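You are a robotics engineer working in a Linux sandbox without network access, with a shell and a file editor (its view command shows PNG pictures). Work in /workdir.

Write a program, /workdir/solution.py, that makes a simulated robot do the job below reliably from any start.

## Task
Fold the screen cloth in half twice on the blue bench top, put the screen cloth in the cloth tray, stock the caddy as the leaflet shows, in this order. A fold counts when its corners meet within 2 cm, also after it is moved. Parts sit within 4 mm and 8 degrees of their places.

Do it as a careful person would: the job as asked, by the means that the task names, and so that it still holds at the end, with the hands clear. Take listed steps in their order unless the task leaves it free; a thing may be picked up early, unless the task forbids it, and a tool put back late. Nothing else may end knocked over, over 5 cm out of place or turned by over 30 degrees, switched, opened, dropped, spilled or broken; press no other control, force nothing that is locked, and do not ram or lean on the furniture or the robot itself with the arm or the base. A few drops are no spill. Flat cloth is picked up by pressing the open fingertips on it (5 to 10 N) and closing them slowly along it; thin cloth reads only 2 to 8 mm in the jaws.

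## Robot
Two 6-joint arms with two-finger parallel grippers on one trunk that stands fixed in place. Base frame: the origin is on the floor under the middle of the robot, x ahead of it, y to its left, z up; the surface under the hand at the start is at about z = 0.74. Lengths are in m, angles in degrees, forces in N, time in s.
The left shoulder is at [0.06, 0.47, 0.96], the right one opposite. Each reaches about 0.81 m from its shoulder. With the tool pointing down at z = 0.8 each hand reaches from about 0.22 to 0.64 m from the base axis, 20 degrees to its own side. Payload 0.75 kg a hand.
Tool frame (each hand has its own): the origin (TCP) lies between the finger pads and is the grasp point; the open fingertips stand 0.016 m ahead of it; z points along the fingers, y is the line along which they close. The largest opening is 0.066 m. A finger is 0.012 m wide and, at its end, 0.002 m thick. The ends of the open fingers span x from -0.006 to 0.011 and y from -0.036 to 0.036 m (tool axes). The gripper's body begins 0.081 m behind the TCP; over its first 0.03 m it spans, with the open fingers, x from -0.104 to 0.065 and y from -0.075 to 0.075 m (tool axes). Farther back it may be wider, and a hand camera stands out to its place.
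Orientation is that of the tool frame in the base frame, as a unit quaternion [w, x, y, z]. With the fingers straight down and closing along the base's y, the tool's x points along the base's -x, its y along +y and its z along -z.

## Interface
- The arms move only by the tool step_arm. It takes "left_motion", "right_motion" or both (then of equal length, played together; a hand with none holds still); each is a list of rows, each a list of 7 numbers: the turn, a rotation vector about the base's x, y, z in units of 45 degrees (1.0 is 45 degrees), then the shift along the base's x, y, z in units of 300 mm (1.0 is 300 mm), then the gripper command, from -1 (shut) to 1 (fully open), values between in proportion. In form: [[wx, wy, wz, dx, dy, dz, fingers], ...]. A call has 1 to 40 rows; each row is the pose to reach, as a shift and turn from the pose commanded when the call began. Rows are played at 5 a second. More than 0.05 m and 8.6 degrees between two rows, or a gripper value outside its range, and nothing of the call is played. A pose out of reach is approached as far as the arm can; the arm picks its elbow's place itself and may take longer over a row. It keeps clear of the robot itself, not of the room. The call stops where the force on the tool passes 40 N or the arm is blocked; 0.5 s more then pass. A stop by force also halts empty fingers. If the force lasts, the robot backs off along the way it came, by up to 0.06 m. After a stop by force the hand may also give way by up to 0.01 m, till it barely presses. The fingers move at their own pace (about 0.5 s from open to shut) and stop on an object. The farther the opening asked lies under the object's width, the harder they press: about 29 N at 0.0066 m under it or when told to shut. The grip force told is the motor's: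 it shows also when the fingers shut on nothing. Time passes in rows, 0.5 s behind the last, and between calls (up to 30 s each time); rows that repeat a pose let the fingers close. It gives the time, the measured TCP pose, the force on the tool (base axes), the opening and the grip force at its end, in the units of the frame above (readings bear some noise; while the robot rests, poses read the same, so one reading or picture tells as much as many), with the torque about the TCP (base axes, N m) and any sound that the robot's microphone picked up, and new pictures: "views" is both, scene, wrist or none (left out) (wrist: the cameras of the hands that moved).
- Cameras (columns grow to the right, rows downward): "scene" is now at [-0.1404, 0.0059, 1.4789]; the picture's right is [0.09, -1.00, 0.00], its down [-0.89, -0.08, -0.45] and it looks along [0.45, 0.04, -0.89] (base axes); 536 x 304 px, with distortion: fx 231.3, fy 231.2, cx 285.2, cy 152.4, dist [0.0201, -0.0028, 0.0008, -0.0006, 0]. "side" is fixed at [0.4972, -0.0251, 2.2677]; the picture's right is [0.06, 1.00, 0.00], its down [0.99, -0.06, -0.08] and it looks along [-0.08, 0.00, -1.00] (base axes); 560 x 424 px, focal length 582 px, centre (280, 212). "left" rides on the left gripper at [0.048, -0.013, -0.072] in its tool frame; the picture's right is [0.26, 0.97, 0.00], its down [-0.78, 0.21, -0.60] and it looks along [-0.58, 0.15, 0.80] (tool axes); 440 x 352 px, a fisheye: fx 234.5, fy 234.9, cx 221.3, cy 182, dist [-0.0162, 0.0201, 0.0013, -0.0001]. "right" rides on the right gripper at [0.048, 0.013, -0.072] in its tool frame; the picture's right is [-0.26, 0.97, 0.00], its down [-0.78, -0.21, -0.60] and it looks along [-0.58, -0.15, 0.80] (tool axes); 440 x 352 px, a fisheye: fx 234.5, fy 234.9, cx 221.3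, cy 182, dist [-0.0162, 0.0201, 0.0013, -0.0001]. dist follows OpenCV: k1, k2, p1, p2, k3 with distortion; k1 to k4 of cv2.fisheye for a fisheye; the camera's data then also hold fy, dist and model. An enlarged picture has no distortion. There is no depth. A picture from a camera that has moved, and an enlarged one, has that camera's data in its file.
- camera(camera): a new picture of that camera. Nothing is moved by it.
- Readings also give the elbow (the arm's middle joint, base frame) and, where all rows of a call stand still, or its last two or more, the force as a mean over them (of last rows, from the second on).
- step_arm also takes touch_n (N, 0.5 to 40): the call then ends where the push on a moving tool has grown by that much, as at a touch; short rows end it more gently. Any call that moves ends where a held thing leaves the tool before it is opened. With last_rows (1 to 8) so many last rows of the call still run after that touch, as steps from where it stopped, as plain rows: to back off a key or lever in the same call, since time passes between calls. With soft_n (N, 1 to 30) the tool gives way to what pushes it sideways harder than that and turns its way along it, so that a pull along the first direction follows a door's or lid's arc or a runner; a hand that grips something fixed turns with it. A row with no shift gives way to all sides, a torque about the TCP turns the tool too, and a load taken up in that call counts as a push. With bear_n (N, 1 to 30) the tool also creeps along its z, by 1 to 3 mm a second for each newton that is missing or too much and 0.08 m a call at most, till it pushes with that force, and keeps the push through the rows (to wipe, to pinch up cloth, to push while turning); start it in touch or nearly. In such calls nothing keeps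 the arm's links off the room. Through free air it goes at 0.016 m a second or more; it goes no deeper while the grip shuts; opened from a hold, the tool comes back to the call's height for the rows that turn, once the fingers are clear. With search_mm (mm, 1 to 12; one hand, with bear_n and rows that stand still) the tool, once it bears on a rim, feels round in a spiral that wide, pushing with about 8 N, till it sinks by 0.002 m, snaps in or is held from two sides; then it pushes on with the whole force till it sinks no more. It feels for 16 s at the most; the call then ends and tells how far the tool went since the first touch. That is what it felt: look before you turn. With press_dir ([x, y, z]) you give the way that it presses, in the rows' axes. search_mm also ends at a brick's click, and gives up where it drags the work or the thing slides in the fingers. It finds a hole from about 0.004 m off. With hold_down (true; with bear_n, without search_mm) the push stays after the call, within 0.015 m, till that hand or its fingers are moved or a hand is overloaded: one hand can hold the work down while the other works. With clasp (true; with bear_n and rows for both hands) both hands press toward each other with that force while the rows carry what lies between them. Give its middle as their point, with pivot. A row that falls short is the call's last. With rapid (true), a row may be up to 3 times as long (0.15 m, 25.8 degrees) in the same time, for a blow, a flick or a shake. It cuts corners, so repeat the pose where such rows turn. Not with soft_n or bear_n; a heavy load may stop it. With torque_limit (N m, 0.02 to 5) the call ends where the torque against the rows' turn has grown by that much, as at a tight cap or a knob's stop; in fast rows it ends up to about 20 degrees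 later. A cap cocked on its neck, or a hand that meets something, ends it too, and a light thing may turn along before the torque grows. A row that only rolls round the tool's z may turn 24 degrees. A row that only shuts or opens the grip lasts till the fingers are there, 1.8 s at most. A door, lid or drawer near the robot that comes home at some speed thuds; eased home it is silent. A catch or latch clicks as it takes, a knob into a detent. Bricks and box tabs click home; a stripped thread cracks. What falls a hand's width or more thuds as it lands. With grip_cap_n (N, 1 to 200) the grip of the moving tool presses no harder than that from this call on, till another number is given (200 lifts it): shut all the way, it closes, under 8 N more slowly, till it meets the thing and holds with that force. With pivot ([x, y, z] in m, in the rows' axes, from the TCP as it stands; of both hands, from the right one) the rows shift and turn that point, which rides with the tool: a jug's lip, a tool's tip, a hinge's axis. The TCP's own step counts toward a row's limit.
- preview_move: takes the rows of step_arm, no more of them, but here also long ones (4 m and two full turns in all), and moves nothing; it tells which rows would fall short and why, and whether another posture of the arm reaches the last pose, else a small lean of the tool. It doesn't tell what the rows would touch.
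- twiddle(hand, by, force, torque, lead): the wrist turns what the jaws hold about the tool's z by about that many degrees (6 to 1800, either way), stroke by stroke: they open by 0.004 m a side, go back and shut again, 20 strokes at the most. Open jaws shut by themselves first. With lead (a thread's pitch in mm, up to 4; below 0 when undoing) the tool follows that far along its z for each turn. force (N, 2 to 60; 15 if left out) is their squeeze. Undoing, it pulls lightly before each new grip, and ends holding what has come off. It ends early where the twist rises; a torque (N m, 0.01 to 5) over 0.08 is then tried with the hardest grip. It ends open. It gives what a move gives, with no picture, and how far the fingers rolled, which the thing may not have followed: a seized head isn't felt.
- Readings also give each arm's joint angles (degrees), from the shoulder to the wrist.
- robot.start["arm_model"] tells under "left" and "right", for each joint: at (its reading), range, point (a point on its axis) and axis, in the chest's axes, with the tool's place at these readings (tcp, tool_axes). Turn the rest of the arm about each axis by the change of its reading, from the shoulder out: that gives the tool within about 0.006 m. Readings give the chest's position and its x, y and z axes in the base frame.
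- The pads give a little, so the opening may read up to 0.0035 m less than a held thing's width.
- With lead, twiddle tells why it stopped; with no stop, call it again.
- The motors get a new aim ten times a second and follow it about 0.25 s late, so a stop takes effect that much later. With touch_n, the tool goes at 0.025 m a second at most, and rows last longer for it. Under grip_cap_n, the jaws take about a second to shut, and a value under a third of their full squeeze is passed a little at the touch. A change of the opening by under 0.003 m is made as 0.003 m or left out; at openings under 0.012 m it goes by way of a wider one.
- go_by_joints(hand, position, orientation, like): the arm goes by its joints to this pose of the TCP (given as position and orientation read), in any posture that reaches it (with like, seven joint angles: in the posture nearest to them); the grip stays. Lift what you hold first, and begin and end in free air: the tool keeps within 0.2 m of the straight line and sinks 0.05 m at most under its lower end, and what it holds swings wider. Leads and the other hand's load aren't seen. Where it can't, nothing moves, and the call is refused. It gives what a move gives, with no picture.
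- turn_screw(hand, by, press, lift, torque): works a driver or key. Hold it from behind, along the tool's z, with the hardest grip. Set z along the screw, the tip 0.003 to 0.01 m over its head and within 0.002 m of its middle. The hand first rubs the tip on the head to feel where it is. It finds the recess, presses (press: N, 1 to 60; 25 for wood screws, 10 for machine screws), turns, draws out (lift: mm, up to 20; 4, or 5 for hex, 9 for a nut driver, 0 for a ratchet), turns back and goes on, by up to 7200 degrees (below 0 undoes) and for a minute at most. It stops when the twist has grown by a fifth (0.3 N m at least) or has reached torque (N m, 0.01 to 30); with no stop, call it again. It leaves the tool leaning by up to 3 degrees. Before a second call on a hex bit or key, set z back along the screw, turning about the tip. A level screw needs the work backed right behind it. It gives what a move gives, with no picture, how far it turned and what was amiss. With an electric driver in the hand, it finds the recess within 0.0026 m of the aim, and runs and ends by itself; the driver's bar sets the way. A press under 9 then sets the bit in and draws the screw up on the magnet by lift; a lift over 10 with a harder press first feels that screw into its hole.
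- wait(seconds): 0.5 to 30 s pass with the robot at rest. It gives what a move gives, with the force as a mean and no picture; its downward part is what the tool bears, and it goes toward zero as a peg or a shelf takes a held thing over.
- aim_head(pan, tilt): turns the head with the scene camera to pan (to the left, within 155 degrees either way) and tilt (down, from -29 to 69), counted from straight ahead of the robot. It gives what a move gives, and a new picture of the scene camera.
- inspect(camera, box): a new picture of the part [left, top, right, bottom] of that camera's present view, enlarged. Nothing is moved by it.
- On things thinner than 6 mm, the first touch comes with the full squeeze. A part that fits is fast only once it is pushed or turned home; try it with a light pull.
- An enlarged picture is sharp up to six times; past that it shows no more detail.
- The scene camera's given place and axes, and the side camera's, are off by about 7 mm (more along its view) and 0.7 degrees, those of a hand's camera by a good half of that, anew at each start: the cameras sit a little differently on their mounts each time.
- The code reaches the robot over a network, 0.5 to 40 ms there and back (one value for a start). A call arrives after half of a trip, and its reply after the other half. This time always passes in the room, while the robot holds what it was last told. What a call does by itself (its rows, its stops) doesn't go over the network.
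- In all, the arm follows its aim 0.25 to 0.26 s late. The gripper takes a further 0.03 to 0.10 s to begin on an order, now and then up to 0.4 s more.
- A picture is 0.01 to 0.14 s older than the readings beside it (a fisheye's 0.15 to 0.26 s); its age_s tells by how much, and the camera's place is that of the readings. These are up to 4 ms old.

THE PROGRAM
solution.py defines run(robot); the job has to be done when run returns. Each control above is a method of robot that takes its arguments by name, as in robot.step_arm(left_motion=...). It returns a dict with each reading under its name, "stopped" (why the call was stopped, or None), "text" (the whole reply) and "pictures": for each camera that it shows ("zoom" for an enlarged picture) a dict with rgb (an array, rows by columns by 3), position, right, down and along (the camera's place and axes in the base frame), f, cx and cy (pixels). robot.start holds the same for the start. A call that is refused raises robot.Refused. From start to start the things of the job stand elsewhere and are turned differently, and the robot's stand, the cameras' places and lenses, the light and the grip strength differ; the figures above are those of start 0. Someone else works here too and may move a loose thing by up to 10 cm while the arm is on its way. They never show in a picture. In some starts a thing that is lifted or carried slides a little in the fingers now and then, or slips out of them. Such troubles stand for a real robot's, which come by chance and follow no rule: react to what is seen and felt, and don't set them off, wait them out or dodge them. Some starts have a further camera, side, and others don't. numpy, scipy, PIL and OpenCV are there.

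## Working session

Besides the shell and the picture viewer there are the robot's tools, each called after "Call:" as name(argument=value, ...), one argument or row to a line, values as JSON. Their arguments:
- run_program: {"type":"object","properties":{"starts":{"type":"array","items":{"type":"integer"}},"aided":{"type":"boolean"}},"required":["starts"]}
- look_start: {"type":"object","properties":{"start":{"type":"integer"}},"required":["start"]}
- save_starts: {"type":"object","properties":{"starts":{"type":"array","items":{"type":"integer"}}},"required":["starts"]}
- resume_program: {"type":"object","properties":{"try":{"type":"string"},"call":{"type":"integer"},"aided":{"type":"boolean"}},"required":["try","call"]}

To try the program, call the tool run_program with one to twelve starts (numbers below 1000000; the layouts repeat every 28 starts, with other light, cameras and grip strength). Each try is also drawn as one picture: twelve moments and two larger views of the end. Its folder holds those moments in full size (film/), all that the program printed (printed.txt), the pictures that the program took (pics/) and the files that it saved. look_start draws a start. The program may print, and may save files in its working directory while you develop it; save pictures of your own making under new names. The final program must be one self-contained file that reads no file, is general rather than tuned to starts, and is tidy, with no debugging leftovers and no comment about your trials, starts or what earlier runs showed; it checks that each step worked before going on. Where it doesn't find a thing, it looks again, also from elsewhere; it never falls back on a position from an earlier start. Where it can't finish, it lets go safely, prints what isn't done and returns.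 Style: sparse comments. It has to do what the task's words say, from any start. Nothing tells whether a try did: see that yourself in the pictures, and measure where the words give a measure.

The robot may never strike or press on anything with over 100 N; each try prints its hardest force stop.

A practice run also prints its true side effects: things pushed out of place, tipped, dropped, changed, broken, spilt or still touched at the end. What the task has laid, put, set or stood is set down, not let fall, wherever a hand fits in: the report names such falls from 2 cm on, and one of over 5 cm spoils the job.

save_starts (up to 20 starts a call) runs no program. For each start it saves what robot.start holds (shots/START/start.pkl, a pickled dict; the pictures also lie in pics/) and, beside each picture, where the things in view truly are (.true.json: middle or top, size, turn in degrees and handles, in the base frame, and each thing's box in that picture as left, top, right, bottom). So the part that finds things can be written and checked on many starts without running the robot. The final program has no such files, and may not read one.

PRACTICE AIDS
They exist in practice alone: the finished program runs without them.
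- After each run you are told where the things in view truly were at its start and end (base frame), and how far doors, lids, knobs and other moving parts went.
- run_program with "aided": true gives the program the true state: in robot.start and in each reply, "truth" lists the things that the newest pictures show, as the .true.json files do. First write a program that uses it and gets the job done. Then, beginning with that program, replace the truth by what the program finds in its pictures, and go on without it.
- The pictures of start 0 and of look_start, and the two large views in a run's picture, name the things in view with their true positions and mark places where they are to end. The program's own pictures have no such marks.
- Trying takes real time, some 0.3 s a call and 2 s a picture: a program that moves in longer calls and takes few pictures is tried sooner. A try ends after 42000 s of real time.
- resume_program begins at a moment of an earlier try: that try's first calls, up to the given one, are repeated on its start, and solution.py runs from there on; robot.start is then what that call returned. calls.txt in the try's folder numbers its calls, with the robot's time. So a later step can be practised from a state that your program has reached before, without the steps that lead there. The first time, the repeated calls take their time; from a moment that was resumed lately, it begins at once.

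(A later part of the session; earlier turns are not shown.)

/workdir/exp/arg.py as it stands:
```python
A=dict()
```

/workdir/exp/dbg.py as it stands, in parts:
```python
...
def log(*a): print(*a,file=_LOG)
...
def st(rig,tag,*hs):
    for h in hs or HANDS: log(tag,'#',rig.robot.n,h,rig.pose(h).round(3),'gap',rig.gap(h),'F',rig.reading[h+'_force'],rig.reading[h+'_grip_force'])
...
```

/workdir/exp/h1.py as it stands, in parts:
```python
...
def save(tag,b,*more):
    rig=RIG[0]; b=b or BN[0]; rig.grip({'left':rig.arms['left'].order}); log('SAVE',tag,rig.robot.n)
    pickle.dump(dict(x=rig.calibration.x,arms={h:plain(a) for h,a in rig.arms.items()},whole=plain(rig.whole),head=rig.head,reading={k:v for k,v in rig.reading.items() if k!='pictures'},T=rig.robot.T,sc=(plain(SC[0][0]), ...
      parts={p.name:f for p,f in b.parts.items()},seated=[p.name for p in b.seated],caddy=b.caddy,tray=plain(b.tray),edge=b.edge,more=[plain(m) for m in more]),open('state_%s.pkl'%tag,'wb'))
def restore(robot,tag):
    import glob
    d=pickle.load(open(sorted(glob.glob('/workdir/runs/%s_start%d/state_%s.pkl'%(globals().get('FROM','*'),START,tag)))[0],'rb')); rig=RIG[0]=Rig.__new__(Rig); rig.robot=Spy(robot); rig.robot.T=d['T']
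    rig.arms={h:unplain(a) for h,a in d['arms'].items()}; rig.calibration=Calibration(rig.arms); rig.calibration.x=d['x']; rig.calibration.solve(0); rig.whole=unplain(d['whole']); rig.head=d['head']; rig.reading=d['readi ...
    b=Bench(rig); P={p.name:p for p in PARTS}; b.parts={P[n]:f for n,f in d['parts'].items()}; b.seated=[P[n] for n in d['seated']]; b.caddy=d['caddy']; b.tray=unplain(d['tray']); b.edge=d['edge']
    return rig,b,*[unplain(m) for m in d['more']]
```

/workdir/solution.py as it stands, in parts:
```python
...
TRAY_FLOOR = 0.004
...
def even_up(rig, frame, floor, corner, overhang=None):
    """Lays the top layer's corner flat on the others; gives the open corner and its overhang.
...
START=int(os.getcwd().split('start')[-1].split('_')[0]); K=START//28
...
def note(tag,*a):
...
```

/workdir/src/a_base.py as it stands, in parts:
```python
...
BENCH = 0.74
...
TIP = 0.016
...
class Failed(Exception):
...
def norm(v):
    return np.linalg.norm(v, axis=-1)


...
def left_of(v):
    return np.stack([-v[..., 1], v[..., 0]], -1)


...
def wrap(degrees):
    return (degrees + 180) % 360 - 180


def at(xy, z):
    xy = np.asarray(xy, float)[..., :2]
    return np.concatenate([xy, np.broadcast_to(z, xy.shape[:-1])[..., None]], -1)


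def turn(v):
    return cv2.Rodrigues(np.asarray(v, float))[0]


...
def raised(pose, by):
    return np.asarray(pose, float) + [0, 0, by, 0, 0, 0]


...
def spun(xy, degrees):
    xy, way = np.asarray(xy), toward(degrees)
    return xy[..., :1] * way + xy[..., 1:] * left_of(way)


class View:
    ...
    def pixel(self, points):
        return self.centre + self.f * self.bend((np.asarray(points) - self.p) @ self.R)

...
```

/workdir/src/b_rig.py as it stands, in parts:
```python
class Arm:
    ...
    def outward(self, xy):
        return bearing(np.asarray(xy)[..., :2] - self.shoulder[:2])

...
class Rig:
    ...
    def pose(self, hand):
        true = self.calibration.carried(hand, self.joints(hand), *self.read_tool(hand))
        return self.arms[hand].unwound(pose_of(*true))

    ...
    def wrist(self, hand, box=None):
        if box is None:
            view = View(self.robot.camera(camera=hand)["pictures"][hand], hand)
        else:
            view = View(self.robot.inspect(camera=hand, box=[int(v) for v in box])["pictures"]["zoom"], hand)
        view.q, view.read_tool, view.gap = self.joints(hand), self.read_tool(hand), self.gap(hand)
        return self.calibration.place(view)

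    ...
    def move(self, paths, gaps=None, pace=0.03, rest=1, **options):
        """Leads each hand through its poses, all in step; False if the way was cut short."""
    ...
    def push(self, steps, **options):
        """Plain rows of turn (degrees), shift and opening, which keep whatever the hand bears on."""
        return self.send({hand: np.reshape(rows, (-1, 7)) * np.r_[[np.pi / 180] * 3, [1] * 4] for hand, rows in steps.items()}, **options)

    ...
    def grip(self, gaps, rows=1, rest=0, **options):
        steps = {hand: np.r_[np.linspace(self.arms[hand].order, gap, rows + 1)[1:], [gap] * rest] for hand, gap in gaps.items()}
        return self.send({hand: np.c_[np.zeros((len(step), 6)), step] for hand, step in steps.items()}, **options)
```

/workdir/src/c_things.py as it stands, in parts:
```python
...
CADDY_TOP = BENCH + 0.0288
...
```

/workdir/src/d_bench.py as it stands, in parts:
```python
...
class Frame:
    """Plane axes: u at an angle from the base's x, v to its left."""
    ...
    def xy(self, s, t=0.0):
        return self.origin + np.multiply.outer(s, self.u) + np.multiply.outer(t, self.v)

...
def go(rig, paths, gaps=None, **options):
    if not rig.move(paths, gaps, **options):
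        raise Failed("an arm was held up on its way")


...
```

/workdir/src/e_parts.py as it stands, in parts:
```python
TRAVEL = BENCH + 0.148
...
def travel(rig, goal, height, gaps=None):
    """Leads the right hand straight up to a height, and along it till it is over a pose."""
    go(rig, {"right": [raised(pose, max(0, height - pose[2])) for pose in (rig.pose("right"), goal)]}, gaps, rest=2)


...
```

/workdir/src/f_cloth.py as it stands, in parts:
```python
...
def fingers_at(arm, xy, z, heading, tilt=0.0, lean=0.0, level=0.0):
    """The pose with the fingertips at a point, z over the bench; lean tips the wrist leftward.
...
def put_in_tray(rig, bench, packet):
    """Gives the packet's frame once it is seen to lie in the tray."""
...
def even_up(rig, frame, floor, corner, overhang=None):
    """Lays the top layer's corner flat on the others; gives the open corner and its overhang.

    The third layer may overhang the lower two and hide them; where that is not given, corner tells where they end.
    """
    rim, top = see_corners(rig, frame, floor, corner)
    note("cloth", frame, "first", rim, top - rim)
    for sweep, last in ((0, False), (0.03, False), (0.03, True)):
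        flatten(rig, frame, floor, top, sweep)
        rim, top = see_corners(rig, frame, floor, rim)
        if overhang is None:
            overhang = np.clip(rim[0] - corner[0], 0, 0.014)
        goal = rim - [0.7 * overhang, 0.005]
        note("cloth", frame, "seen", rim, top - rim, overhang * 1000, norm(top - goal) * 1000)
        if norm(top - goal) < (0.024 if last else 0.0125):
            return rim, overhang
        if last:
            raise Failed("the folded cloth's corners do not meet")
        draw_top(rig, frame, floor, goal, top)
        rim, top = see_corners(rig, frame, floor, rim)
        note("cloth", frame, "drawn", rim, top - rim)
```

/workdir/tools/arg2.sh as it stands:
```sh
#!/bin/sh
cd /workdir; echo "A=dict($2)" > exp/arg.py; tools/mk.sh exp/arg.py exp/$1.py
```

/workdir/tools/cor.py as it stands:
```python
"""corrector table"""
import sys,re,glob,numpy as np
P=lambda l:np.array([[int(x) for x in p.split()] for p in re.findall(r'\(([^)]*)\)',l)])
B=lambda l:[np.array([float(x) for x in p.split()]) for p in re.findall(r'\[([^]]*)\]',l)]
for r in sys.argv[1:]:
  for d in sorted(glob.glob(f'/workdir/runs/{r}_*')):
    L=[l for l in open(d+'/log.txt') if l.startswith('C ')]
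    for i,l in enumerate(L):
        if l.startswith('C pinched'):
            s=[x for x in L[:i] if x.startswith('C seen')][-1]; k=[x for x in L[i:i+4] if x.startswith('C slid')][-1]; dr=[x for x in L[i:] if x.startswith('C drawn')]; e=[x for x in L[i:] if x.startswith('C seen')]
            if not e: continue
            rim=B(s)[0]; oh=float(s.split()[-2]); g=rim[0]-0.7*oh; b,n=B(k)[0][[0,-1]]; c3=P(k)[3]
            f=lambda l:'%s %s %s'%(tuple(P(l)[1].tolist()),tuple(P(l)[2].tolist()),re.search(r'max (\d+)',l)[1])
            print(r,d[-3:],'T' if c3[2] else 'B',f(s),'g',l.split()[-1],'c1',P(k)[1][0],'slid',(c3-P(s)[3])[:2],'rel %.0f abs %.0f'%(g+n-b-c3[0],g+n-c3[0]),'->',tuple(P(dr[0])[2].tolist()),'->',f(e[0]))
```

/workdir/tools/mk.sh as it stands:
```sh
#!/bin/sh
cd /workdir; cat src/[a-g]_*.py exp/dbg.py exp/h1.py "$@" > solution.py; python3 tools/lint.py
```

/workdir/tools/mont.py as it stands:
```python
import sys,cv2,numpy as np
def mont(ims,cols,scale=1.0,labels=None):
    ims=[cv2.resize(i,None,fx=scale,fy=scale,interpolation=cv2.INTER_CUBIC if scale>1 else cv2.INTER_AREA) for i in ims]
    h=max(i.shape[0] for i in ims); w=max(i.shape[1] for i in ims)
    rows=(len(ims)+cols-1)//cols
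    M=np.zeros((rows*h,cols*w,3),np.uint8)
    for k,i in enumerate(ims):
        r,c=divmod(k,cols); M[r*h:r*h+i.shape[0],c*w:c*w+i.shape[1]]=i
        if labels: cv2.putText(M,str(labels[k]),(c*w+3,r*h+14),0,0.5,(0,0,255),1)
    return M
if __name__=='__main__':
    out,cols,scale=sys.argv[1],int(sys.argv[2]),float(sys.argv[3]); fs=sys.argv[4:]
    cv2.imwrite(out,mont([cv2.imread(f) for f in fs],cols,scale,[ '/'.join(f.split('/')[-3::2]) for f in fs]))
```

View /workdir/v/a.png

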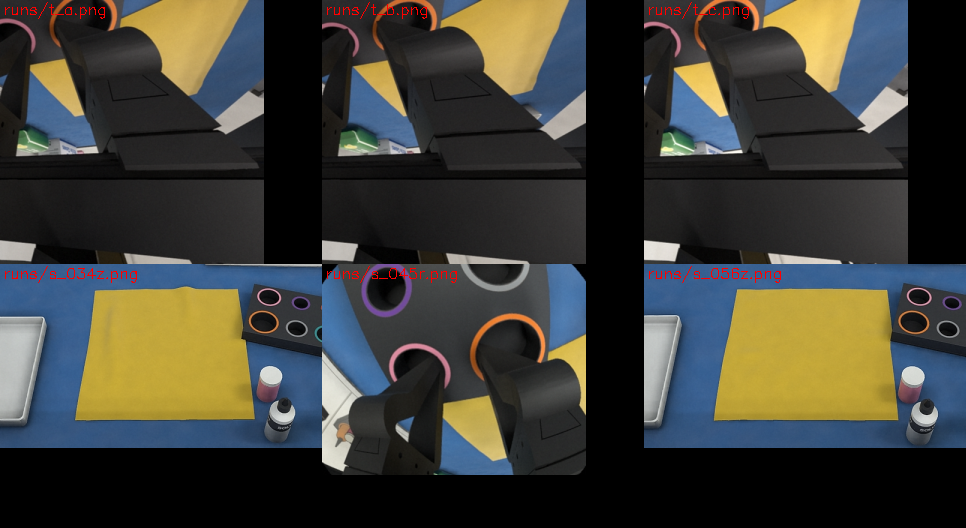

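```bash
cd /workdir && cat > exp/e77.py <<'E'
def slide_caddy(rig, bench, needed, pin):
    arm=rig.arms['right']
    web = min(bench.caddy[:2] + spun([[-0.088, -0.002], [0.087, -0.002]], bench.caddy[2]), key=lambda xy: norm(needed[:, :2] - xy).min())
    heading = min(bench.caddy[2] + np.array([0, 180]), key=lambda heading: abs(wrap(heading - arm.outward(web))))
    start = fingers_at(arm, web, CADDY_TOP - BENCH - 0.011, heading)
    corner=bench.caddy[:2]+spun([0.12,0.0625],bench.caddy[2])
    travel(rig, start, TRAVEL, {"right": 0.06})
    rig.move({"right": [raised(start, 0.025), start]}, pace=0.01)
    rig.grip({"right": 0.0}, rows=3, rest=2, grip_cap_n=200)
    L=rig.arms['left']
    go(rig,{'left':[fingers_at(L,corner+[-0.06,0.13],z,-65) for z in (0.15,0.03)]},{'left':0.066},rest=2)
    def look(tag,z):
        v=rig.wrist('left'); c=v.pixel(at(corner,BENCH+z)); c=np.clip(c,[75,60],[365,292])
        cv2.imwrite('t_%s.png'%tag,rig.wrist('left',np.r_[c-[75,60],c+[75,60]]).rgb[...,::-1].astype(np.uint8)); st(rig,tag,'right'); log(rig.robot.T['cleaning caddy'])
    look('a',0.01)
    save('hook',bench,start,corner)
    rig.move({'right':raised(start,0.03)},pace=0.005,rest=3); look('b',0.025)
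    rig.move({'right':raised(start,0.08)},pace=0.005,rest=3); look('c',0.07)
    rig.move({'right':raised(start,0.0)},pace=0.005,rest=3)
    raise Failed('end')
E
tools/mk.sh exp/e77.py
```

```text
(no output)
```

Call:
run_program(
  starts=[473],
  aided=true,
)

```text
start 473: the program ran to its end; ended at 94 s after 53 calls; force stops 0; side effects: none; picture: runs/243_start473/film.png
truly, at the start (base frame, m): screen cloth middle [0.437, 0.023, 0.741], its own corners [[0.287, 0.172, 0.741], [0.287, -0.126, 0.741], [0.586, -0.121, 0.742], [0.584, 0.168, 0.741]], 99% lying open; blue bench top top [0.535, 0.025, 0.74], turned -90.0 degrees; cloth tray inside top [0.385, 0.36, 0.744], turned -90.0 degrees; cleaning caddy middle [0.483, -0.249, 0.754], turned 74.0 degrees; solvent bottle middle [0.263, -0.158, 0.793], turned -45.0 degrees; screen spray middle [0.26, -0.321, 0.794], turned 25.0 degrees; finger cot tube middle [0.355, -0.44, 0.775], turned -103.0 degrees; air blower middle [0.24, -0.394, 0.794], turned 101.0 degrees; swab tube middle [0.279, -0.258, 0.783], turned -22.0 degrees; lens brush middle [0.348, -0.358, 0.78], turned 124.0 degrees; inspection torch middle [0.37, -0.501, 0.782], turned 43.0 degrees; sticker tub middle [0.337, -0.151, 0.769], turned 112.0 degrees; leaflet middle [0.746, -0.27, 0.873], turned -92.0 degrees
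truly, at the end (base frame, m): screen cloth middle [0.438, 0.007, 0.742], its own corners [[0.29, 0.156, 0.741], [0.315, -0.14, 0.741], [0.554, -0.154, 0.741], [0.585, 0.143, 0.741]], 91% lying open; blue bench top top [0.535, 0.025, 0.74], turned -90.0 degrees; cloth tray inside top [0.385, 0.36, 0.744], turned -90.0 degrees; cleaning caddy middle [0.479, -0.242, 0.755], turned 75.0 degrees; solvent bottle middle [0.263, -0.158, 0.793], turned -45.0 degrees; screen spray middle [0.26, -0.321, 0.794], turned 25.0 degrees; finger cot tube middle [0.355, -0.44, 0.775], turned -103.0 degrees; air blower middle [0.24, -0.394, 0.794], turned 101.0 degrees; swab tube middle [0.279, -0.258, 0.783], turned -22.0 degrees; lens brush middle [0.348, -0.358, 0.78], turned 124.0 degrees; inspection torch middle [0.37, -0.501, 0.782], turned 43.0 degrees; sticker tub middle [0.347, -0.152, 0.769], turned 86.0 degrees; cloth tray middle [0.385, 0.36, 0.752], turned -90.0 degrees; red lead middle [0.342, -0.915, 0.742]
Stopped: end. Not done: folding the cloth, putting it in the tray, stocking the screen spray, stocking the solvent bottle, stocking the air blower, stocking the finger cot tube, stocking the sticker tub, stocking the inspection torch, stocking the lens brush, stocking the swab tube.
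```

```bash
cd /workdir && cut -c1-200 runs/243_*/log.txt | head -12; python3 tools/mont.py v/a.png 3 0.9 runs/243_*/t_*.png
```

```text
N tray #27 [1. 0.] 0.23800000000000007
N parts #31 caddy 0.18 [ 1. -1.] 0.78/3 0.75/2 0.75/4 0.83/2 0.81/3 0.68/1 0.83/3 0.76/1
a # 40 right [ 0.51  -0.165  0.77  74.487  0.145  0.012] gap 0.0229 F [6.8, 4.8, 6.0] 21.3
{'name': 'cleaning caddy', 'centre': [0.483, -0.249, 0.754], 'size': [0.24, 0.125, 0.028], 'yaw': 74.0, 'tilt': 0, 'foot_top_z': [0.74, 0.768]}
SAVE hook 41
b # 44 right [ 0.507 -0.167  0.792 74.988 -1.159  0.38 ] gap 0.0229 F [1.1, -1.1, -15.3] 21.0
{'name': 'cleaning caddy', 'centre': [0.481, -0.251, 0.766], 'size': [0.24, 0.125, 0.028], 'yaw': 75.0, 'tilt': 6, 'foot_top_z': [0.74, 0.793]}
MOVED call 45 sticker tub [0.337, -0.151, 0.769] [0.347, -0.152, 0.769]
c # 47 right [ 0.508 -0.169  0.836 74.029 -1.75   1.312] gap 0.0229 F [3.7, 1.4, -17.3] 21.1
{'name': 'cleaning caddy', 'centre': [0.481, -0.249, 0.792], 'size': [0.24, 0.125, 0.028], 'yaw': 73.0, 'tilt': 19, 'foot_top_z': [0.74, 0.845]}
FAILED #48 end
STOP call 49 stopped in row 2 (right hand): the force on the tool changed by as much as was asked; the commanded pose now lies on the row's line, as far along as the tool got
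```

View /workdir/v/a.png

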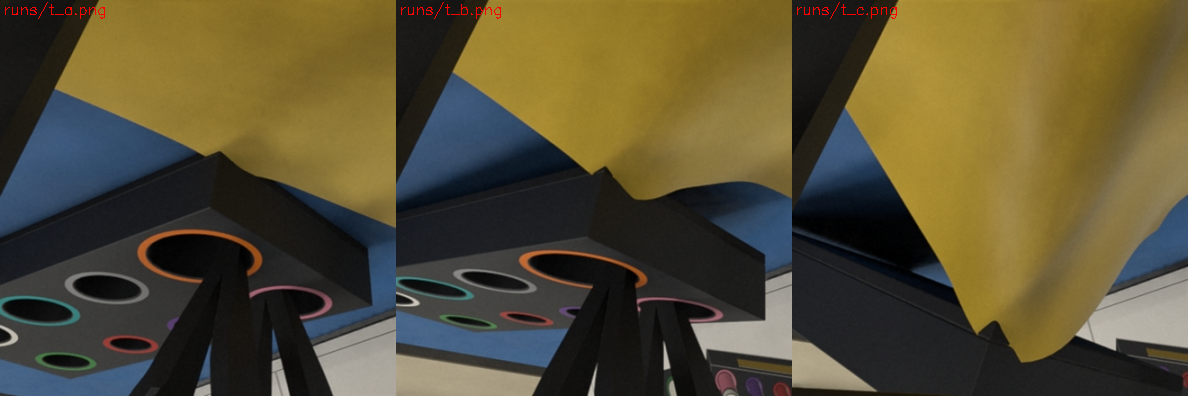

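```bash
cd /workdir && cat > exp/e78.py <<'E'
FROM='243'
def run(robot):
    rig,bench,start,corner=restore(robot,'hook'); L=rig.arms['left']
    def look(tag,z):
        v=rig.wrist('left'); c=v.pixel(at(corner,BENCH+z)); c=np.clip(c,[110,88],[330,264])
        cv2.imwrite('t_%s.png'%tag,rig.wrist('left',np.r_[c-[110,88],c+[110,88]]).rgb[...,::-1].astype(np.uint8)); st(rig,tag); log(rig.robot.T['cleaning caddy']['foot_top_z'])
    rig.move({'right':raised(start,0.085)},pace=0.005,rest=3)
    # pinch the tent just under the corner
    go(rig,{'left':[fingers_at(L,corner+[-0.02,0.05],0.07,-60),fingers_at(L,corner+[-0.003,0.004],0.035,-60)]},{'left':0.05},pace=0.006,rest=2); look('a',0.06)
    rig.grip({'left':0.0},rows=3,rest=2,grip_cap_n=200); look('b',0.06)
    p=rig.pose('left')
    for tag,d in (('c',[0,-0.005,-0.03]),('d',[-0.02,0.04,0.0]),('e',[-0.02,0.05,0.06]),('f',[0,0.01,0.13])):
        rig.move({'left':p+[*d,0,0,0]},pace=0.005,rest=5); look(tag,0.06)
E
tools/mk.sh exp/e78.py
```

```text
(no output)
```

Call:
resume_program(
  try="243_start473",
  call=41,
  aided=true,
)

```text
start 473: the program ran to its end; ended at 103 s after 19 calls; force stops 1, the hardest at 40 N; side effects: cs caddy is still touched; cs cloth is still touched; picture: runs/244_start473/film.png
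truly, at the start (base frame, m): screen cloth middle [0.437, 0.023, 0.741], its own corners [[0.287, 0.172, 0.741], [0.287, -0.126, 0.741], [0.586, -0.121, 0.742], [0.584, 0.168, 0.741]], 99% lying open; blue bench top top [0.535, 0.025, 0.74], turned -90.0 degrees; cloth tray inside top [0.385, 0.36, 0.744], turned -90.0 degrees; cleaning caddy middle [0.483, -0.249, 0.754], turned 74.0 degrees; solvent bottle middle [0.263, -0.158, 0.793], turned -45.0 degrees; screen spray middle [0.26, -0.321, 0.794], turned 25.0 degrees; finger cot tube middle [0.355, -0.44, 0.775], turned -103.0 degrees; air blower middle [0.24, -0.394, 0.794], turned 101.0 degrees; swab tube middle [0.279, -0.258, 0.783], turned -22.0 degrees; lens brush middle [0.348, -0.358, 0.78], turned 124.0 degrees; inspection torch middle [0.37, -0.501, 0.782], turned 43.0 degrees; sticker tub middle [0.337, -0.151, 0.769], turned 112.0 degrees; leaflet middle [0.746, -0.27, 0.873], turned -92.0 degrees
truly, at the end (base frame, m): screen cloth middle [0.443, -0.035, 0.801], its own corners [[0.302, 0.05, 0.741], [0.448, -0.085, 0.767], [0.493, -0.106, 0.791], [0.569, 0.042, 0.741]], 41% lying open; blue bench top top [0.535, 0.025, 0.74], turned -90.0 degrees; cloth tray inside top [0.385, 0.36, 0.744], turned -90.0 degrees; cleaning caddy middle [0.483, -0.226, 0.821], turned 69.0 degrees; solvent bottle middle [0.263, -0.158, 0.793], turned -45.0 degrees; screen spray middle [0.26, -0.321, 0.794], turned 25.0 degrees; finger cot tube middle [0.355, -0.44, 0.775], turned -103.0 degrees; air blower middle [0.24, -0.394, 0.794], turned 101.0 degrees; swab tube middle [0.279, -0.258, 0.783], turned -22.0 degrees; lens brush middle [0.348, -0.358, 0.78], turned 124.0 degrees; inspection torch middle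 [0.37, -0.501, 0.782], turned 43.0 degrees; sticker tub middle [0.337, -0.151, 0.769], turned 112.0 degrees; leaflet middle [0.746, -0.27, 0.873], turned -92.0 degrees
```

```bash
cd /workdir && cut -c1-150 runs/244_*/log.txt | sed 's/  */ /g'; python3 tools/mont.py v/a.png 3 0.7 runs/244_*/t_*.png
```

```text
a # 4 left [ 0.457 -0.112 0.814 -59.718 38.252 2.45 ] gap 0.0499 F [-4.8, 11.7, 11.5] 0.1
a # 4 right [ 0.51 -0.168 0.849 73.832 -1.019 0.174] gap 0.0229 F [7.5, 1.0, -16.3] 20.5
[0.74, 0.858]
b # 7 left [ 0.456 -0.114 0.814 -58.759 38.71 1.642] gap 0.0025 F [-12.0, 20.3, 11.5] 21.8
b # 7 right [ 0.511 -0.169 0.849 73.983 -1.225 -0.103] gap 0.0229 F [4.7, -0.5, -17.5] 21.1
[0.74, 0.859]
c # 10 left [ 0.463 -0.125 0.814 -57.619 41.413 1.168] gap 0.0025 F [-13.1, 21.2, 18.7] 21.2
c # 10 right [ 0.514 -0.173 0.85 73.396 -1.543 -0.733] gap 0.0229 F [6.8, 0.4, -18.3] 20.9
[0.74, 0.86]
d # 13 left [ 0.435 -0.08 0.826 -59.456 40.256 1.772] gap 0.0025 F [13.3, -21.8, -1.2] 20.5
d # 13 right [ 0.501 -0.154 0.851 75.396 -0.206 0.848] gap 0.0229 F [2.2, 7.2, -14.0] 21.0
[0.74, 0.861]
e # 16 left [ 0.43 -0.064 0.86 -59.425 37.818 1.65 ] gap 0.0025 F [16.2, -26.2, -10.3] 20.9
e # 16 right [ 0.498 -0.145 0.862 74.968 1.278 0.694] gap 0.0229 F [-2.9, 9.2, -7.0] 20.6
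[0.74, 0.874]
STOP call 17 stopped in row 20 (left hand): the force on the tool passed its limit at 40 N (the readings are from after the stop); the commanded pose 
f # 19 left [ 0.455 -0.089 0.901 -58.527 34.039 1.886] gap 0.0025 F [12.5, -15.8, 3.1] 21.0
f # 19 right [ 0.512 -0.158 0.881 72.903 2.247 -1.422] gap 0.0242 F [4.1, 4.6, -0.7] 21.0
[0.74, 0.902]
```

View /workdir/v/a.png

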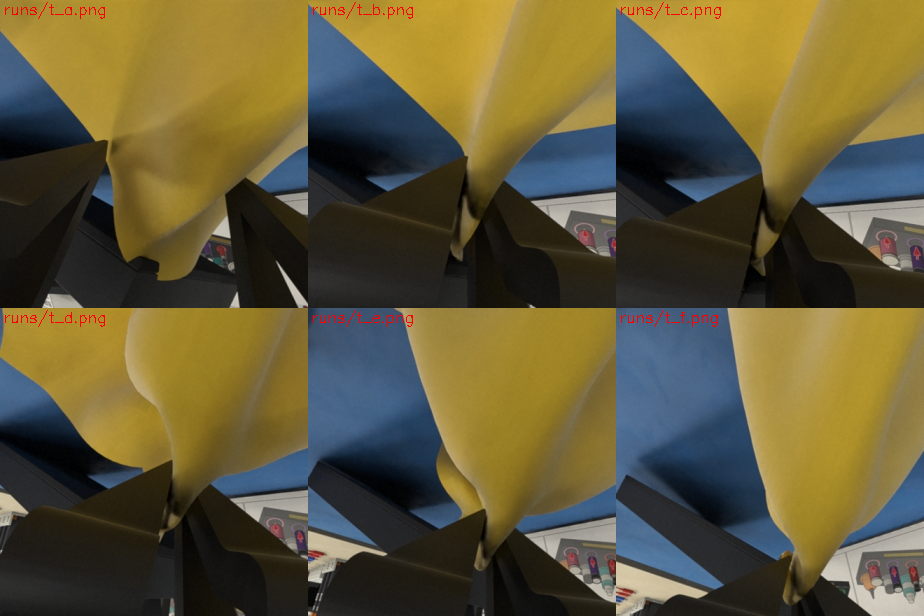

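```bash
cd /workdir; cat > exp/e79.py <<'E'
FROM={476:'241',474:'241',358:'226',460:'226'}.get(START,'238')
def run(robot):
    overhang=restore(robot,'packet')[-1]
    rig,bench,frame=restore(robot,'tray')
    try: even_up(rig, frame, TRAY_FLOOR, np.array([0.074, 0.068]), 0.6 * overhang)
    except Failed as e: note("FAILED",e)
E
tools/mk.sh exp/e79.py; sed -i 's/(0.024 if last else 0.0125)/(0.024 if last else 0.0125 if sweep else 0.01)/' solution.py; grep "SAVE tray" runs/241_start47[46]/log.txt runs/238_start{466,459,467}/log.txt runs/226_start358/log.txt
```

```text
runs/241_start474/log.txt:SAVE tray 192
runs/241_start476/log.txt:SAVE tray 150
runs/238_start466/log.txt:SAVE tray 157
runs/238_start459/log.txt:SAVE tray 140
runs/238_start467/log.txt:SAVE tray 139
runs/226_start358/log.txt:SAVE tray 152
```

Call:
resume_program(
  try="241_start476",
  call=150,
  aided=true,
)

```text
start 476: the program ran to its end; ended at 294 s after 45 calls; force stops 0; side effects: none; picture: runs/245_start476/film.png
truly, at the start (base frame, m): screen cloth middle [0.464, 0.05, 0.741], its own corners [[0.311, 0.196, 0.741], [0.317, -0.102, 0.741], [0.616, -0.091, 0.742], [0.608, 0.198, 0.741]], 100% lying open; blue bench top top [0.585, 0.025, 0.74], turned -90.0 degrees; cloth tray inside top [0.435, 0.36, 0.744], turned -90.0 degrees; cleaning caddy middle [0.556, -0.33, 0.754], turned -74.0 degrees; solvent bottle middle [0.334, -0.441, 0.793], turned -14.0 degrees; screen spray middle [0.368, -0.203, 0.794], turned -9.0 degrees; finger cot tube middle [0.37, -0.274, 0.775], turned 73.0 degrees; air blower middle [0.42, -0.138, 0.794], turned -169.0 degrees; swab tube middle [0.404, -0.399, 0.783], turned 125.0 degrees; lens brush middle [0.353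, -0.151, 0.78], turned 36.0 degrees; inspection torch middle [0.257, -0.43, 0.782], turned -157.0 degrees; sticker tub middle [0.292, -0.259, 0.769], turned 70.0 degrees; cloth tray middle [0.435, 0.36, 0.752], turned -90.0 degrees; leaflet middle [0.813, -0.264, 0.873], turned -88.0 degrees
truly, at the end (base frame, m): screen cloth middle [0.434, 0.35, 0.749], its own corners [[0.497, 0.283, 0.745], [0.498, 0.301, 0.748], [0.501, 0.28, 0.774], [0.488, 0.284, 0.745]], 26% lying open; blue bench top top [0.585, 0.025, 0.74], turned -90.0 degrees; cloth tray inside top [0.435, 0.36, 0.744], turned -90.0 degrees; cleaning caddy middle [0.556, -0.33, 0.754], turned -74.0 degrees; solvent bottle middle [0.334, -0.441, 0.793], turned -14.0 degrees; screen spray middle [0.368, -0.203, 0.794], turned -9.0 degrees; finger cot tube middle [0.37, -0.274, 0.775], turned 73.0 degrees; air blower middle [0.319, -0.348, 0.794], turned 174.0 degrees; swab tube middle [0.404, -0.399, 0.783], turned 125.0 degrees; lens brush middle [0.353, -0.151, 0.78], turned 36.0 degrees; inspection torch middle [0.257, -0.43, 0.782], turned -157.0 degrees; sticker tub middle [0.292, -0.259, 0.769], turned 70.0 degrees; cloth tray middle [0.435, 0.36, 0.752], turned -90.0 degrees; pack of surface wipes middle [0.855, 0.225, 0.766], turned -93.0 degrees; box of nitrile gloves middle [0.845, 0.495, 0.773], turned -88.0 degrees; red lead middle [0.392, -0.915, 0.742]
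```

Call:
resume_program(
  try="238_start466",
  call=157,
  aided=true,
)

```text
start 466: the program ran to its end; ended at 297 s after 45 calls; force stops 0; side effects: none; picture: runs/246_start466/film.png
truly, at the start (base frame, m): screen cloth middle [0.49, 0.107, 0.741], its own corners [[0.336, 0.251, 0.741], [0.345, -0.047, 0.741], [0.644, -0.032, 0.742], [0.632, 0.256, 0.741]], 100% lying open; blue bench top top [0.585, 0.075, 0.74], turned -90.0 degrees; cloth tray inside top [0.435, 0.41, 0.744], turned -90.0 degrees; cleaning caddy middle [0.569, -0.259, 0.754], turned -99.0 degrees; solvent bottle middle [0.334, -0.463, 0.793], turned -127.0 degrees; screen spray middle [0.4, -0.434, 0.794], turned -120.0 degrees; finger cot tube middle [0.354, -0.286, 0.775], turned -148.0 degrees; air blower middle [0.296, -0.357, 0.794], turned 49.0 degrees; swab tube middle [0.342, -0.114, 0.783], turned -29.0 degrees; lens brush middle [0.455, -0.205, 0.78], turned 36.0 degrees; inspection torch middle [0.454, -0.121, 0.782], turned -91.0 degrees; sticker tub middle [0.39, -0.174, 0.769], turned -39.0 degrees; leaflet middle [0.784, -0.171, 0.873], turned -87.0 degrees
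truly, at the end (base frame, m): screen cloth middle [0.434, 0.426, 0.748], its own corners [[0.503, 0.358, 0.746], [0.505, 0.358, 0.757], [0.508, 0.369, 0.754], [0.495, 0.359, 0.745]], 27% lying open; blue bench top top [0.585, 0.075, 0.74], turned -90.0 degrees; cloth tray inside top [0.435, 0.41, 0.744], turned -90.0 degrees; cleaning caddy middle [0.569, -0.259, 0.754], turned -99.0 degrees; solvent bottle middle [0.334, -0.463, 0.793], turned -127.0 degrees; screen spray middle [0.4, -0.434, 0.794], turned -120.0 degrees; finger cot tube middle [0.354, -0.286, 0.775], turned -148.0 degrees; air blower middle [0.296, -0.357, 0.794], turned 49.0 degrees; swab tube middle [0.342, -0.114, 0.783], turned -29.0 degrees; lens brush middle [0.455, -0.205, 0.78], turned 36.0 degrees; inspection torch middle [0.304, -0.194, 0.782], turned -83.0 degrees; sticker tub middle [0.39, -0.174, 0.769], turned -39.0 degrees; cloth tray middle [0.435, 0.41, 0.752], turned -90.0 degrees; pack of surface wipes middle [0.855, 0.275, 0.766], turned -93.0 degrees; box of nitrile gloves middle [0.845, 0.545, 0.773], turned -88.0 degrees; red lead middle [0.392, -0.865, 0.742]
```

Call:
resume_program(
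  try="226_start358",
  call=152,
  aided=true,
)

```text
start 358: the program ran to its end; ended at 296 s after 47 calls; force stops 0; side effects: none; picture: runs/247_start358/film.png
truly, at the start (base frame, m): screen cloth middle [0.412, 0.011, 0.741], its own corners [[0.261, 0.159, 0.741], [0.263, -0.139, 0.741], [0.562, -0.132, 0.742], [0.558, 0.157, 0.741]], 99% lying open; blue bench top top [0.585, -0.025, 0.74], turned -90.0 degrees; cloth tray inside top [0.435, 0.31, 0.744], turned -90.0 degrees; cleaning caddy middle [0.577, -0.285, 0.754], turned -97.0 degrees; solvent bottle middle [0.511, -0.472, 0.793], turned 170.0 degrees; screen spray middle [0.366, -0.189, 0.794], turned -3.0 degrees; finger cot tube middle [0.316, -0.332, 0.775], turned 171.0 degrees; air blower middle [0.382, -0.336, 0.794], turned 148.0 degrees; swab tube middle [0.463, -0.348, 0.783], turned 85.0 degrees; lens brush middle [0.313, -0.475, 0.78], turned 7.0 degrees; inspection torch middle [0.297, -0.263, 0.782], turned -175.0 degrees; sticker tub middle [0.367, -0.267, 0.769], turned 161.0 degrees; cloth tray middle [0.435, 0.31, 0.752], turned -90.0 degrees
truly, at the end (base frame, m): screen cloth middle [0.434, 0.324, 0.748], its own corners [[0.506, 0.259, 0.745], [0.503, 0.255, 0.75], [0.505, 0.272, 0.749], [0.497, 0.261, 0.745]], 26% lying open; blue bench top top [0.585, -0.025, 0.74], turned -90.0 degrees; cloth tray inside top [0.435, 0.31, 0.744], turned -90.0 degrees; cleaning caddy middle [0.577, -0.285, 0.754], turned -97.0 degrees; solvent bottle middle [0.511, -0.472, 0.793], turned 170.0 degrees; screen spray middle [0.406, -0.424, 0.794], turned -38.0 degrees; finger cot tube middle [0.316, -0.332, 0.775], turned 171.0 degrees; air blower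 middle [0.382, -0.336, 0.794], turned 148.0 degrees; swab tube middle [0.463, -0.348, 0.783], turned 85.0 degrees; lens brush middle [0.313, -0.475, 0.78], turned 7.0 degrees; inspection torch middle [0.297, -0.263, 0.782], turned -175.0 degrees; sticker tub middle [0.367, -0.267, 0.769], turned 161.0 degrees; cloth tray middle [0.435, 0.31, 0.752], turned -90.0 degrees; pack of surface wipes middle [0.855, 0.175, 0.766], turned -93.0 degrees; box of nitrile gloves middle [0.845, 0.445, 0.773], turned -88.0 degrees
```

Call:
resume_program(
  try="238_start459",
  call=140,
  aided=true,
)

```text
start 459: the program ran to its end; ended at 269 s after 45 calls; force stops 0; side effects: none; picture: runs/248_start459/film.png
truly, at the start (base frame, m): screen cloth middle [0.395, 0.195, 0.741], its own corners [[0.235, 0.333, 0.741], [0.256, 0.036, 0.741], [0.554, 0.062, 0.742], [0.531, 0.35, 0.741]], 100% lying open; blue bench top top [0.535, 0.175, 0.74], turned -90.0 degrees; cloth tray inside top [0.385, 0.51, 0.744], turned -90.0 degrees; cleaning caddy middle [0.422, -0.049, 0.754], turned -177.0 degrees; solvent bottle middle [0.464, -0.297, 0.793], turned -41.0 degrees; screen spray middle [0.249, -0.109, 0.794], turned -102.0 degrees; finger cot tube middle [0.285, -0.393, 0.775], turned -169.0 degrees; air blower middle [0.25, -0.183, 0.794], turned -151.0 degrees; swab tube middle [0.261, -0.28, 0.783], turned -174.0 degrees; lens brush middle [0.224, -0.006, 0.78], turned 94.0 degrees; inspection torch middle [0.389, -0.315, 0.782], turned -103.0 degrees; sticker tub middle [0.361, -0.199, 0.769], turned 160.0 degrees; cloth tray middle [0.385, 0.51, 0.752], turned -90.0 degrees
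truly, at the end (base frame, m): screen cloth middle [0.406, 0.526, 0.748], its own corners [[0.453, 0.441, 0.746], [0.45, 0.438, 0.754], [0.46, 0.446, 0.755], [0.447, 0.444, 0.745]], 26% lying open; blue bench top top [0.535, 0.175, 0.74], turned -90.0 degrees; cloth tray inside top [0.385, 0.51, 0.744], turned -90.0 degrees; cleaning caddy middle [0.422, -0.049, 0.754], turned -177.0 degrees; solvent bottle middle [0.464, -0.297, 0.793], turned -41.0 degrees; screen spray middle [0.249, -0.109, 0.794], turned -102.0 degrees; finger cot tube middle [0.285, -0.393, 0.775], turned -169.0 degrees; air blower middle [0.25, -0.183, 0.794], turned -151.0 degrees; swab tube middle [0.261, -0.28, 0.783], turned -174.0 degrees; lens brush middle [0.224, -0.006, 0.78], turned 94.0 degrees; inspection torch middle [0.389, -0.315, 0.782], turned -103.0 degrees; sticker tub middle [0.361, -0.199, 0.769], turned 160.0 degrees; cloth tray middle [0.385, 0.51, 0.752], turned -90.0 degrees; red lead middle [0.342, -0.765, 0.742]; pack of surface wipes middle [0.805, 0.375, 0.766], turned -93.0 degrees; box of nitrile gloves middle [0.795, 0.645, 0.773], turned -88.0 degrees
```

```bash
cd /workdir && python3 tools/cor.py 245 246 247 248 | sed 's/, / /g;s/  */ /g'; grep -h FAILED runs/24[5-8]_*/log.txt
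```

```text
245 476 T (8 4 3) (-9 7 10) 19 g 3.1 c1 -17 slid [ 8 -6] rel 2 abs -1 -> (-14 9 45) -> (-17 10 3) (4 13 29) 34
246 466 T (1 10 11) (-13 12 15) 23 g 2.2 c1 2 slid [-18 3] rel 6 abs 3 -> (-17 11 9) -> (1 10 12) (-10 13 9) 19
247 358 T (5 8 5) (-10 9 15) 20 g 2.7 c1 6 slid [-12 2] rel 9 abs 6 -> (-10 8 9) -> (6 6 5) (-11 8 4) 17
248 459 T (4 4 12) (-12 7 14) 20 g 2.3 c1 5 slid [-13 -4] rel -4 abs -7 -> (-9 11 11) -> (6 3 9) (-2 13 10) 17
```

```bash
cd /workdir; grep "^C" runs/245_*/log.txt | cut -c1-130; python3 tools/mont.py v/a.png 4 0.7 $(ls runs/245_*/s_*l.png | sed -n '4,6p;8,12p')
```

```text
C first #3 (-1 10 1) (9 4 3) (-9 6 10) max 19 top 28 c3 (70 63 4) [79.  75.3] [-16.8  -3.5]
C tap #9 (-1 10 1) (8 4 3) (-9 7 10) max 19 top 28 c3 (70 63 4) 
C seen #13 (-1 10 1) (8 4 3) (-9 7 10) max 19 top 28 c3 (70 63 4) [79. 76.] [-16.5  -4.3] 5.4 12.7
C pinched #20 (0 8 0) (-32 4 6) (-44 12 44) max 63 top 54 c3 (78 57 4) 3.1
C slid #22 (0 8 0) (-32 4 6) (-44 12 44) max 63 top 54 c3 (78 57 4) [-3.   0.7]
C slid #25 (1 8 0) (-17 5 7) (-30 13 45) max 56 top 54 c3 (78 57 4) [-3.   1.6]
C slid #28 (1 8 0) (-17 4 5) (-29 11 43) max 53 top 52 c3 (78 57 4) [-3.   1.4]
C drawn #35 (0 9 0) (-15 9 3) (-14 9 45) max 48 top 51 c3 (84 55 4) [84.8 68.5] [-23. -10.]
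C tap #40 (1 9 0) (-17 10 3) (4 13 29) max 34 top 41 c3 (90 54 4) 
C seen #44 (1 9 0) (-17 10 3) (4 13 29) max 34 top 41 c3 (90 54 4) [91.8 69.3] [ 0.  -3.5] 5.4 4.1
```

View /workdir/v/a.png

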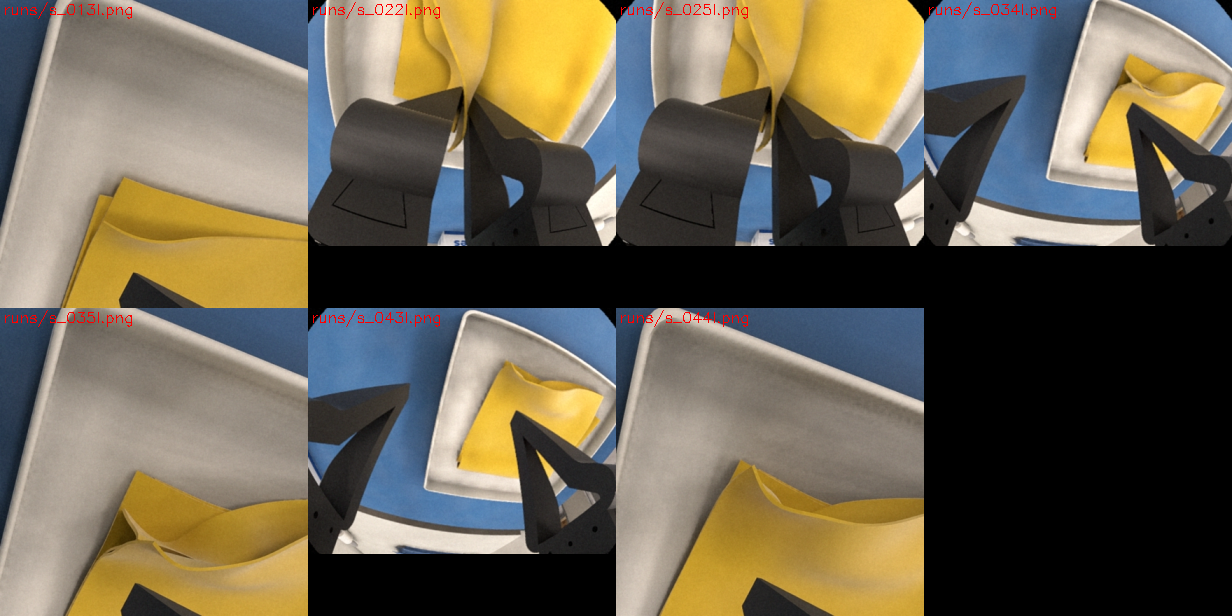

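```bash
cd /workdir; grep -h -o -E "roll=[-0-9.]+" exp/*.py | sort | uniq -c
```

```text
      5 roll=0.0
      1 roll=1
      1 roll=1.0
      2 roll=2
      2 roll=2.0
      1 roll=2.5
      4 roll=4
      2 roll=5
```

```bash
cd /workdir && cat > exp/e80.py <<'E'
FROM={476:'241',474:'241',478:'241',479:'241',483:'241',481:'241',475:'241',484:'241',477:'241'}.get(START,'238')
def scoop(rig, way, gap):
    steps=[]; G=A['G']; 
    for g,phi,lead in zip(np.array(G)/1000,A['PHI'],A['LEAD']):
        tip=at(left_of(way),0)*phi
        front=lambda g,a: turn(at(left_of(way),0)*np.radians(a-5))@(at(way*g/2,-TIP))
        steps.append([*tip,*(front(gap,0)-front(max(g,0.004),phi)+at(way*lead/1000,0)),g])
    if not rig.push({'left':steps},grip_cap_n=10): rig.grip({'left':0.0},rest=2)
_cb=close_by
def close_by(rig,way,gap,*a,**k):
    scoop(rig,way,gap); cv2.imwrite('t_hold.png',rig.wrist('left',[110,50,350,242]).rgb[...,::-1].astype(np.uint8))
def run(robot):
    rig,bench,frame,corner,overhang=restore(robot,'packet')
    frame = put_in_tray(rig, bench, Frame(frame.xy(*corner - 0.074), frame.angle)); note('cloth',frame,'end')
E
tools/arg2.sh e80 "G=[36,32,29,26,23,20,17,14,11,7,3,0,0,0],PHI=[0,0,3,9,15,21,26,30,30,28,26,26,26,26],LEAD=[2,4,6,6,6,6,6,6,6,6,6,6,6,6]"
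```

```text
(no output)
```

Call:
resume_program(
  try="238_start467",
  call=114,
  aided=true,
)

```text
start 467: the program ran to its end; ended at 217 s after 26 calls; force stops 0; side effects: none; picture: runs/249_start467/film.png
truly, at the start (base frame, m): screen cloth middle [0.407, 0.12, 0.741], its own corners [[0.243, 0.253, 0.741], [0.273, -0.043, 0.741], [0.57, -0.008, 0.742], [0.538, 0.279, 0.741]], 100% lying open; blue bench top top [0.585, 0.075, 0.74], turned -90.0 degrees; cloth tray inside top [0.435, 0.41, 0.744], turned -90.0 degrees; cleaning caddy middle [0.554, -0.308, 0.754], turned -65.0 degrees; solvent bottle middle [0.398, -0.307, 0.793], turned 50.0 degrees; screen spray middle [0.264, -0.337, 0.794], turned -171.0 degrees; finger cot tube middle [0.329, -0.387, 0.775], turned 166.0 degrees; air blower middle [0.294, -0.264, 0.794], turned 148.0 degrees; swab tube middle [0.291, -0.1, 0.783], turned -156.0 degrees; lens brush middle [0.447, -0.135, 0.78], turned -152.0 degrees; inspection torch middle [0.369, -0.442, 0.782], turned 43.0 degrees; sticker tub middle [0.385, -0.114, 0.769], turned -142.0 degrees; leaflet middle [0.774, -0.225, 0.873], turned -90.0 degrees
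truly, at the end (base frame, m): screen cloth middle [0.433, 0.422, 0.748], its own corners [[0.503, 0.35, 0.746], [0.504, 0.348, 0.755], [0.507, 0.365, 0.759], [0.496, 0.35, 0.745]], 26% lying open; blue bench top top [0.585, 0.075, 0.74], turned -90.0 degrees; cloth tray inside top [0.435, 0.41, 0.744], turned -90.0 degrees; cleaning caddy middle [0.554, -0.308, 0.754], turned -65.0 degrees; solvent bottle middle [0.398, -0.307, 0.793], turned 50.0 degrees; screen spray middle [0.264, -0.337, 0.794], turned -171.0 degrees; finger cot tube middle [0.329, -0.387, 0.775], turned 166.0 degrees; air blower middle [0.294, -0.264, 0.794], turned 148.0 degrees; swab tube middle [0.291, -0.1, 0.783], turned -156.0 degrees; lens brush middle [0.447, -0.135, 0.78], turned -152.0 degrees; inspection torch middle [0.369, -0.442, 0.782], turned 43.0 degrees; sticker tub middle [0.385, -0.114, 0.769], turned -142.0 degrees; cloth tray middle [0.435, 0.41, 0.752], turned -90.0 degrees; red lead middle [0.392, -0.865, 0.742]; red power plug middle [0.54, -0.83, 0.745], turned -90.0 degrees
```

Call:
resume_program(
  try="241_start476",
  call=125,
  aided=true,
)

```text
start 476: the program ran to its end; ended at 245 s after 27 calls; force stops 0; side effects: none; picture: runs/250_start476/film.png
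truly, at the start (base frame, m): screen cloth middle [0.464, 0.05, 0.741], its own corners [[0.311, 0.196, 0.741], [0.317, -0.102, 0.741], [0.616, -0.091, 0.742], [0.608, 0.198, 0.741]], 100% lying open; blue bench top top [0.585, 0.025, 0.74], turned -90.0 degrees; cloth tray inside top [0.435, 0.36, 0.744], turned -90.0 degrees; cleaning caddy middle [0.556, -0.33, 0.754], turned -74.0 degrees; solvent bottle middle [0.334, -0.441, 0.793], turned -14.0 degrees; screen spray middle [0.368, -0.203, 0.794], turned -9.0 degrees; finger cot tube middle [0.37, -0.274, 0.775], turned 73.0 degrees; air blower middle [0.42, -0.138, 0.794], turned -169.0 degrees; swab tube middle [0.404, -0.399, 0.783], turned 125.0 degrees; lens brush middle [0.353, -0.151, 0.78], turned 36.0 degrees; inspection torch middle [0.257, -0.43, 0.782], turned -157.0 degrees; sticker tub middle [0.292, -0.259, 0.769], turned 70.0 degrees; cloth tray middle [0.435, 0.36, 0.752], turned -90.0 degrees; leaflet middle [0.813, -0.264, 0.873], turned -88.0 degrees
truly, at the end (base frame, m): screen cloth middle [0.431, 0.372, 0.748], its own corners [[0.504, 0.302, 0.746], [0.496, 0.296, 0.749], [0.502, 0.317, 0.755], [0.495, 0.301, 0.745]], 25% lying open; blue bench top top [0.585, 0.025, 0.74], turned -90.0 degrees; cloth tray inside top [0.435, 0.36, 0.744], turned -90.0 degrees; cleaning caddy middle [0.556, -0.33, 0.754], turned -74.0 degrees; solvent bottle middle [0.334, -0.441, 0.793], turned -14.0 degrees; screen spray middle [0.368, -0.203, 0.794], turned -9.0 degrees; finger cot tube middle [0.37, -0.274, 0.775], turned 73.0 degrees; air blower middle [0.319, -0.348, 0.794], turned 174.0 degrees; swab tube middle [0.404, -0.399, 0.783], turned 125.0 degrees; lens brush middle [0.353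, -0.151, 0.78], turned 36.0 degrees; inspection torch middle [0.257, -0.43, 0.782], turned -157.0 degrees; sticker tub middle [0.292, -0.259, 0.769], turned 70.0 degrees; cloth tray middle [0.435, 0.36, 0.752], turned -90.0 degrees; red lead middle [0.392, -0.915, 0.742]
```

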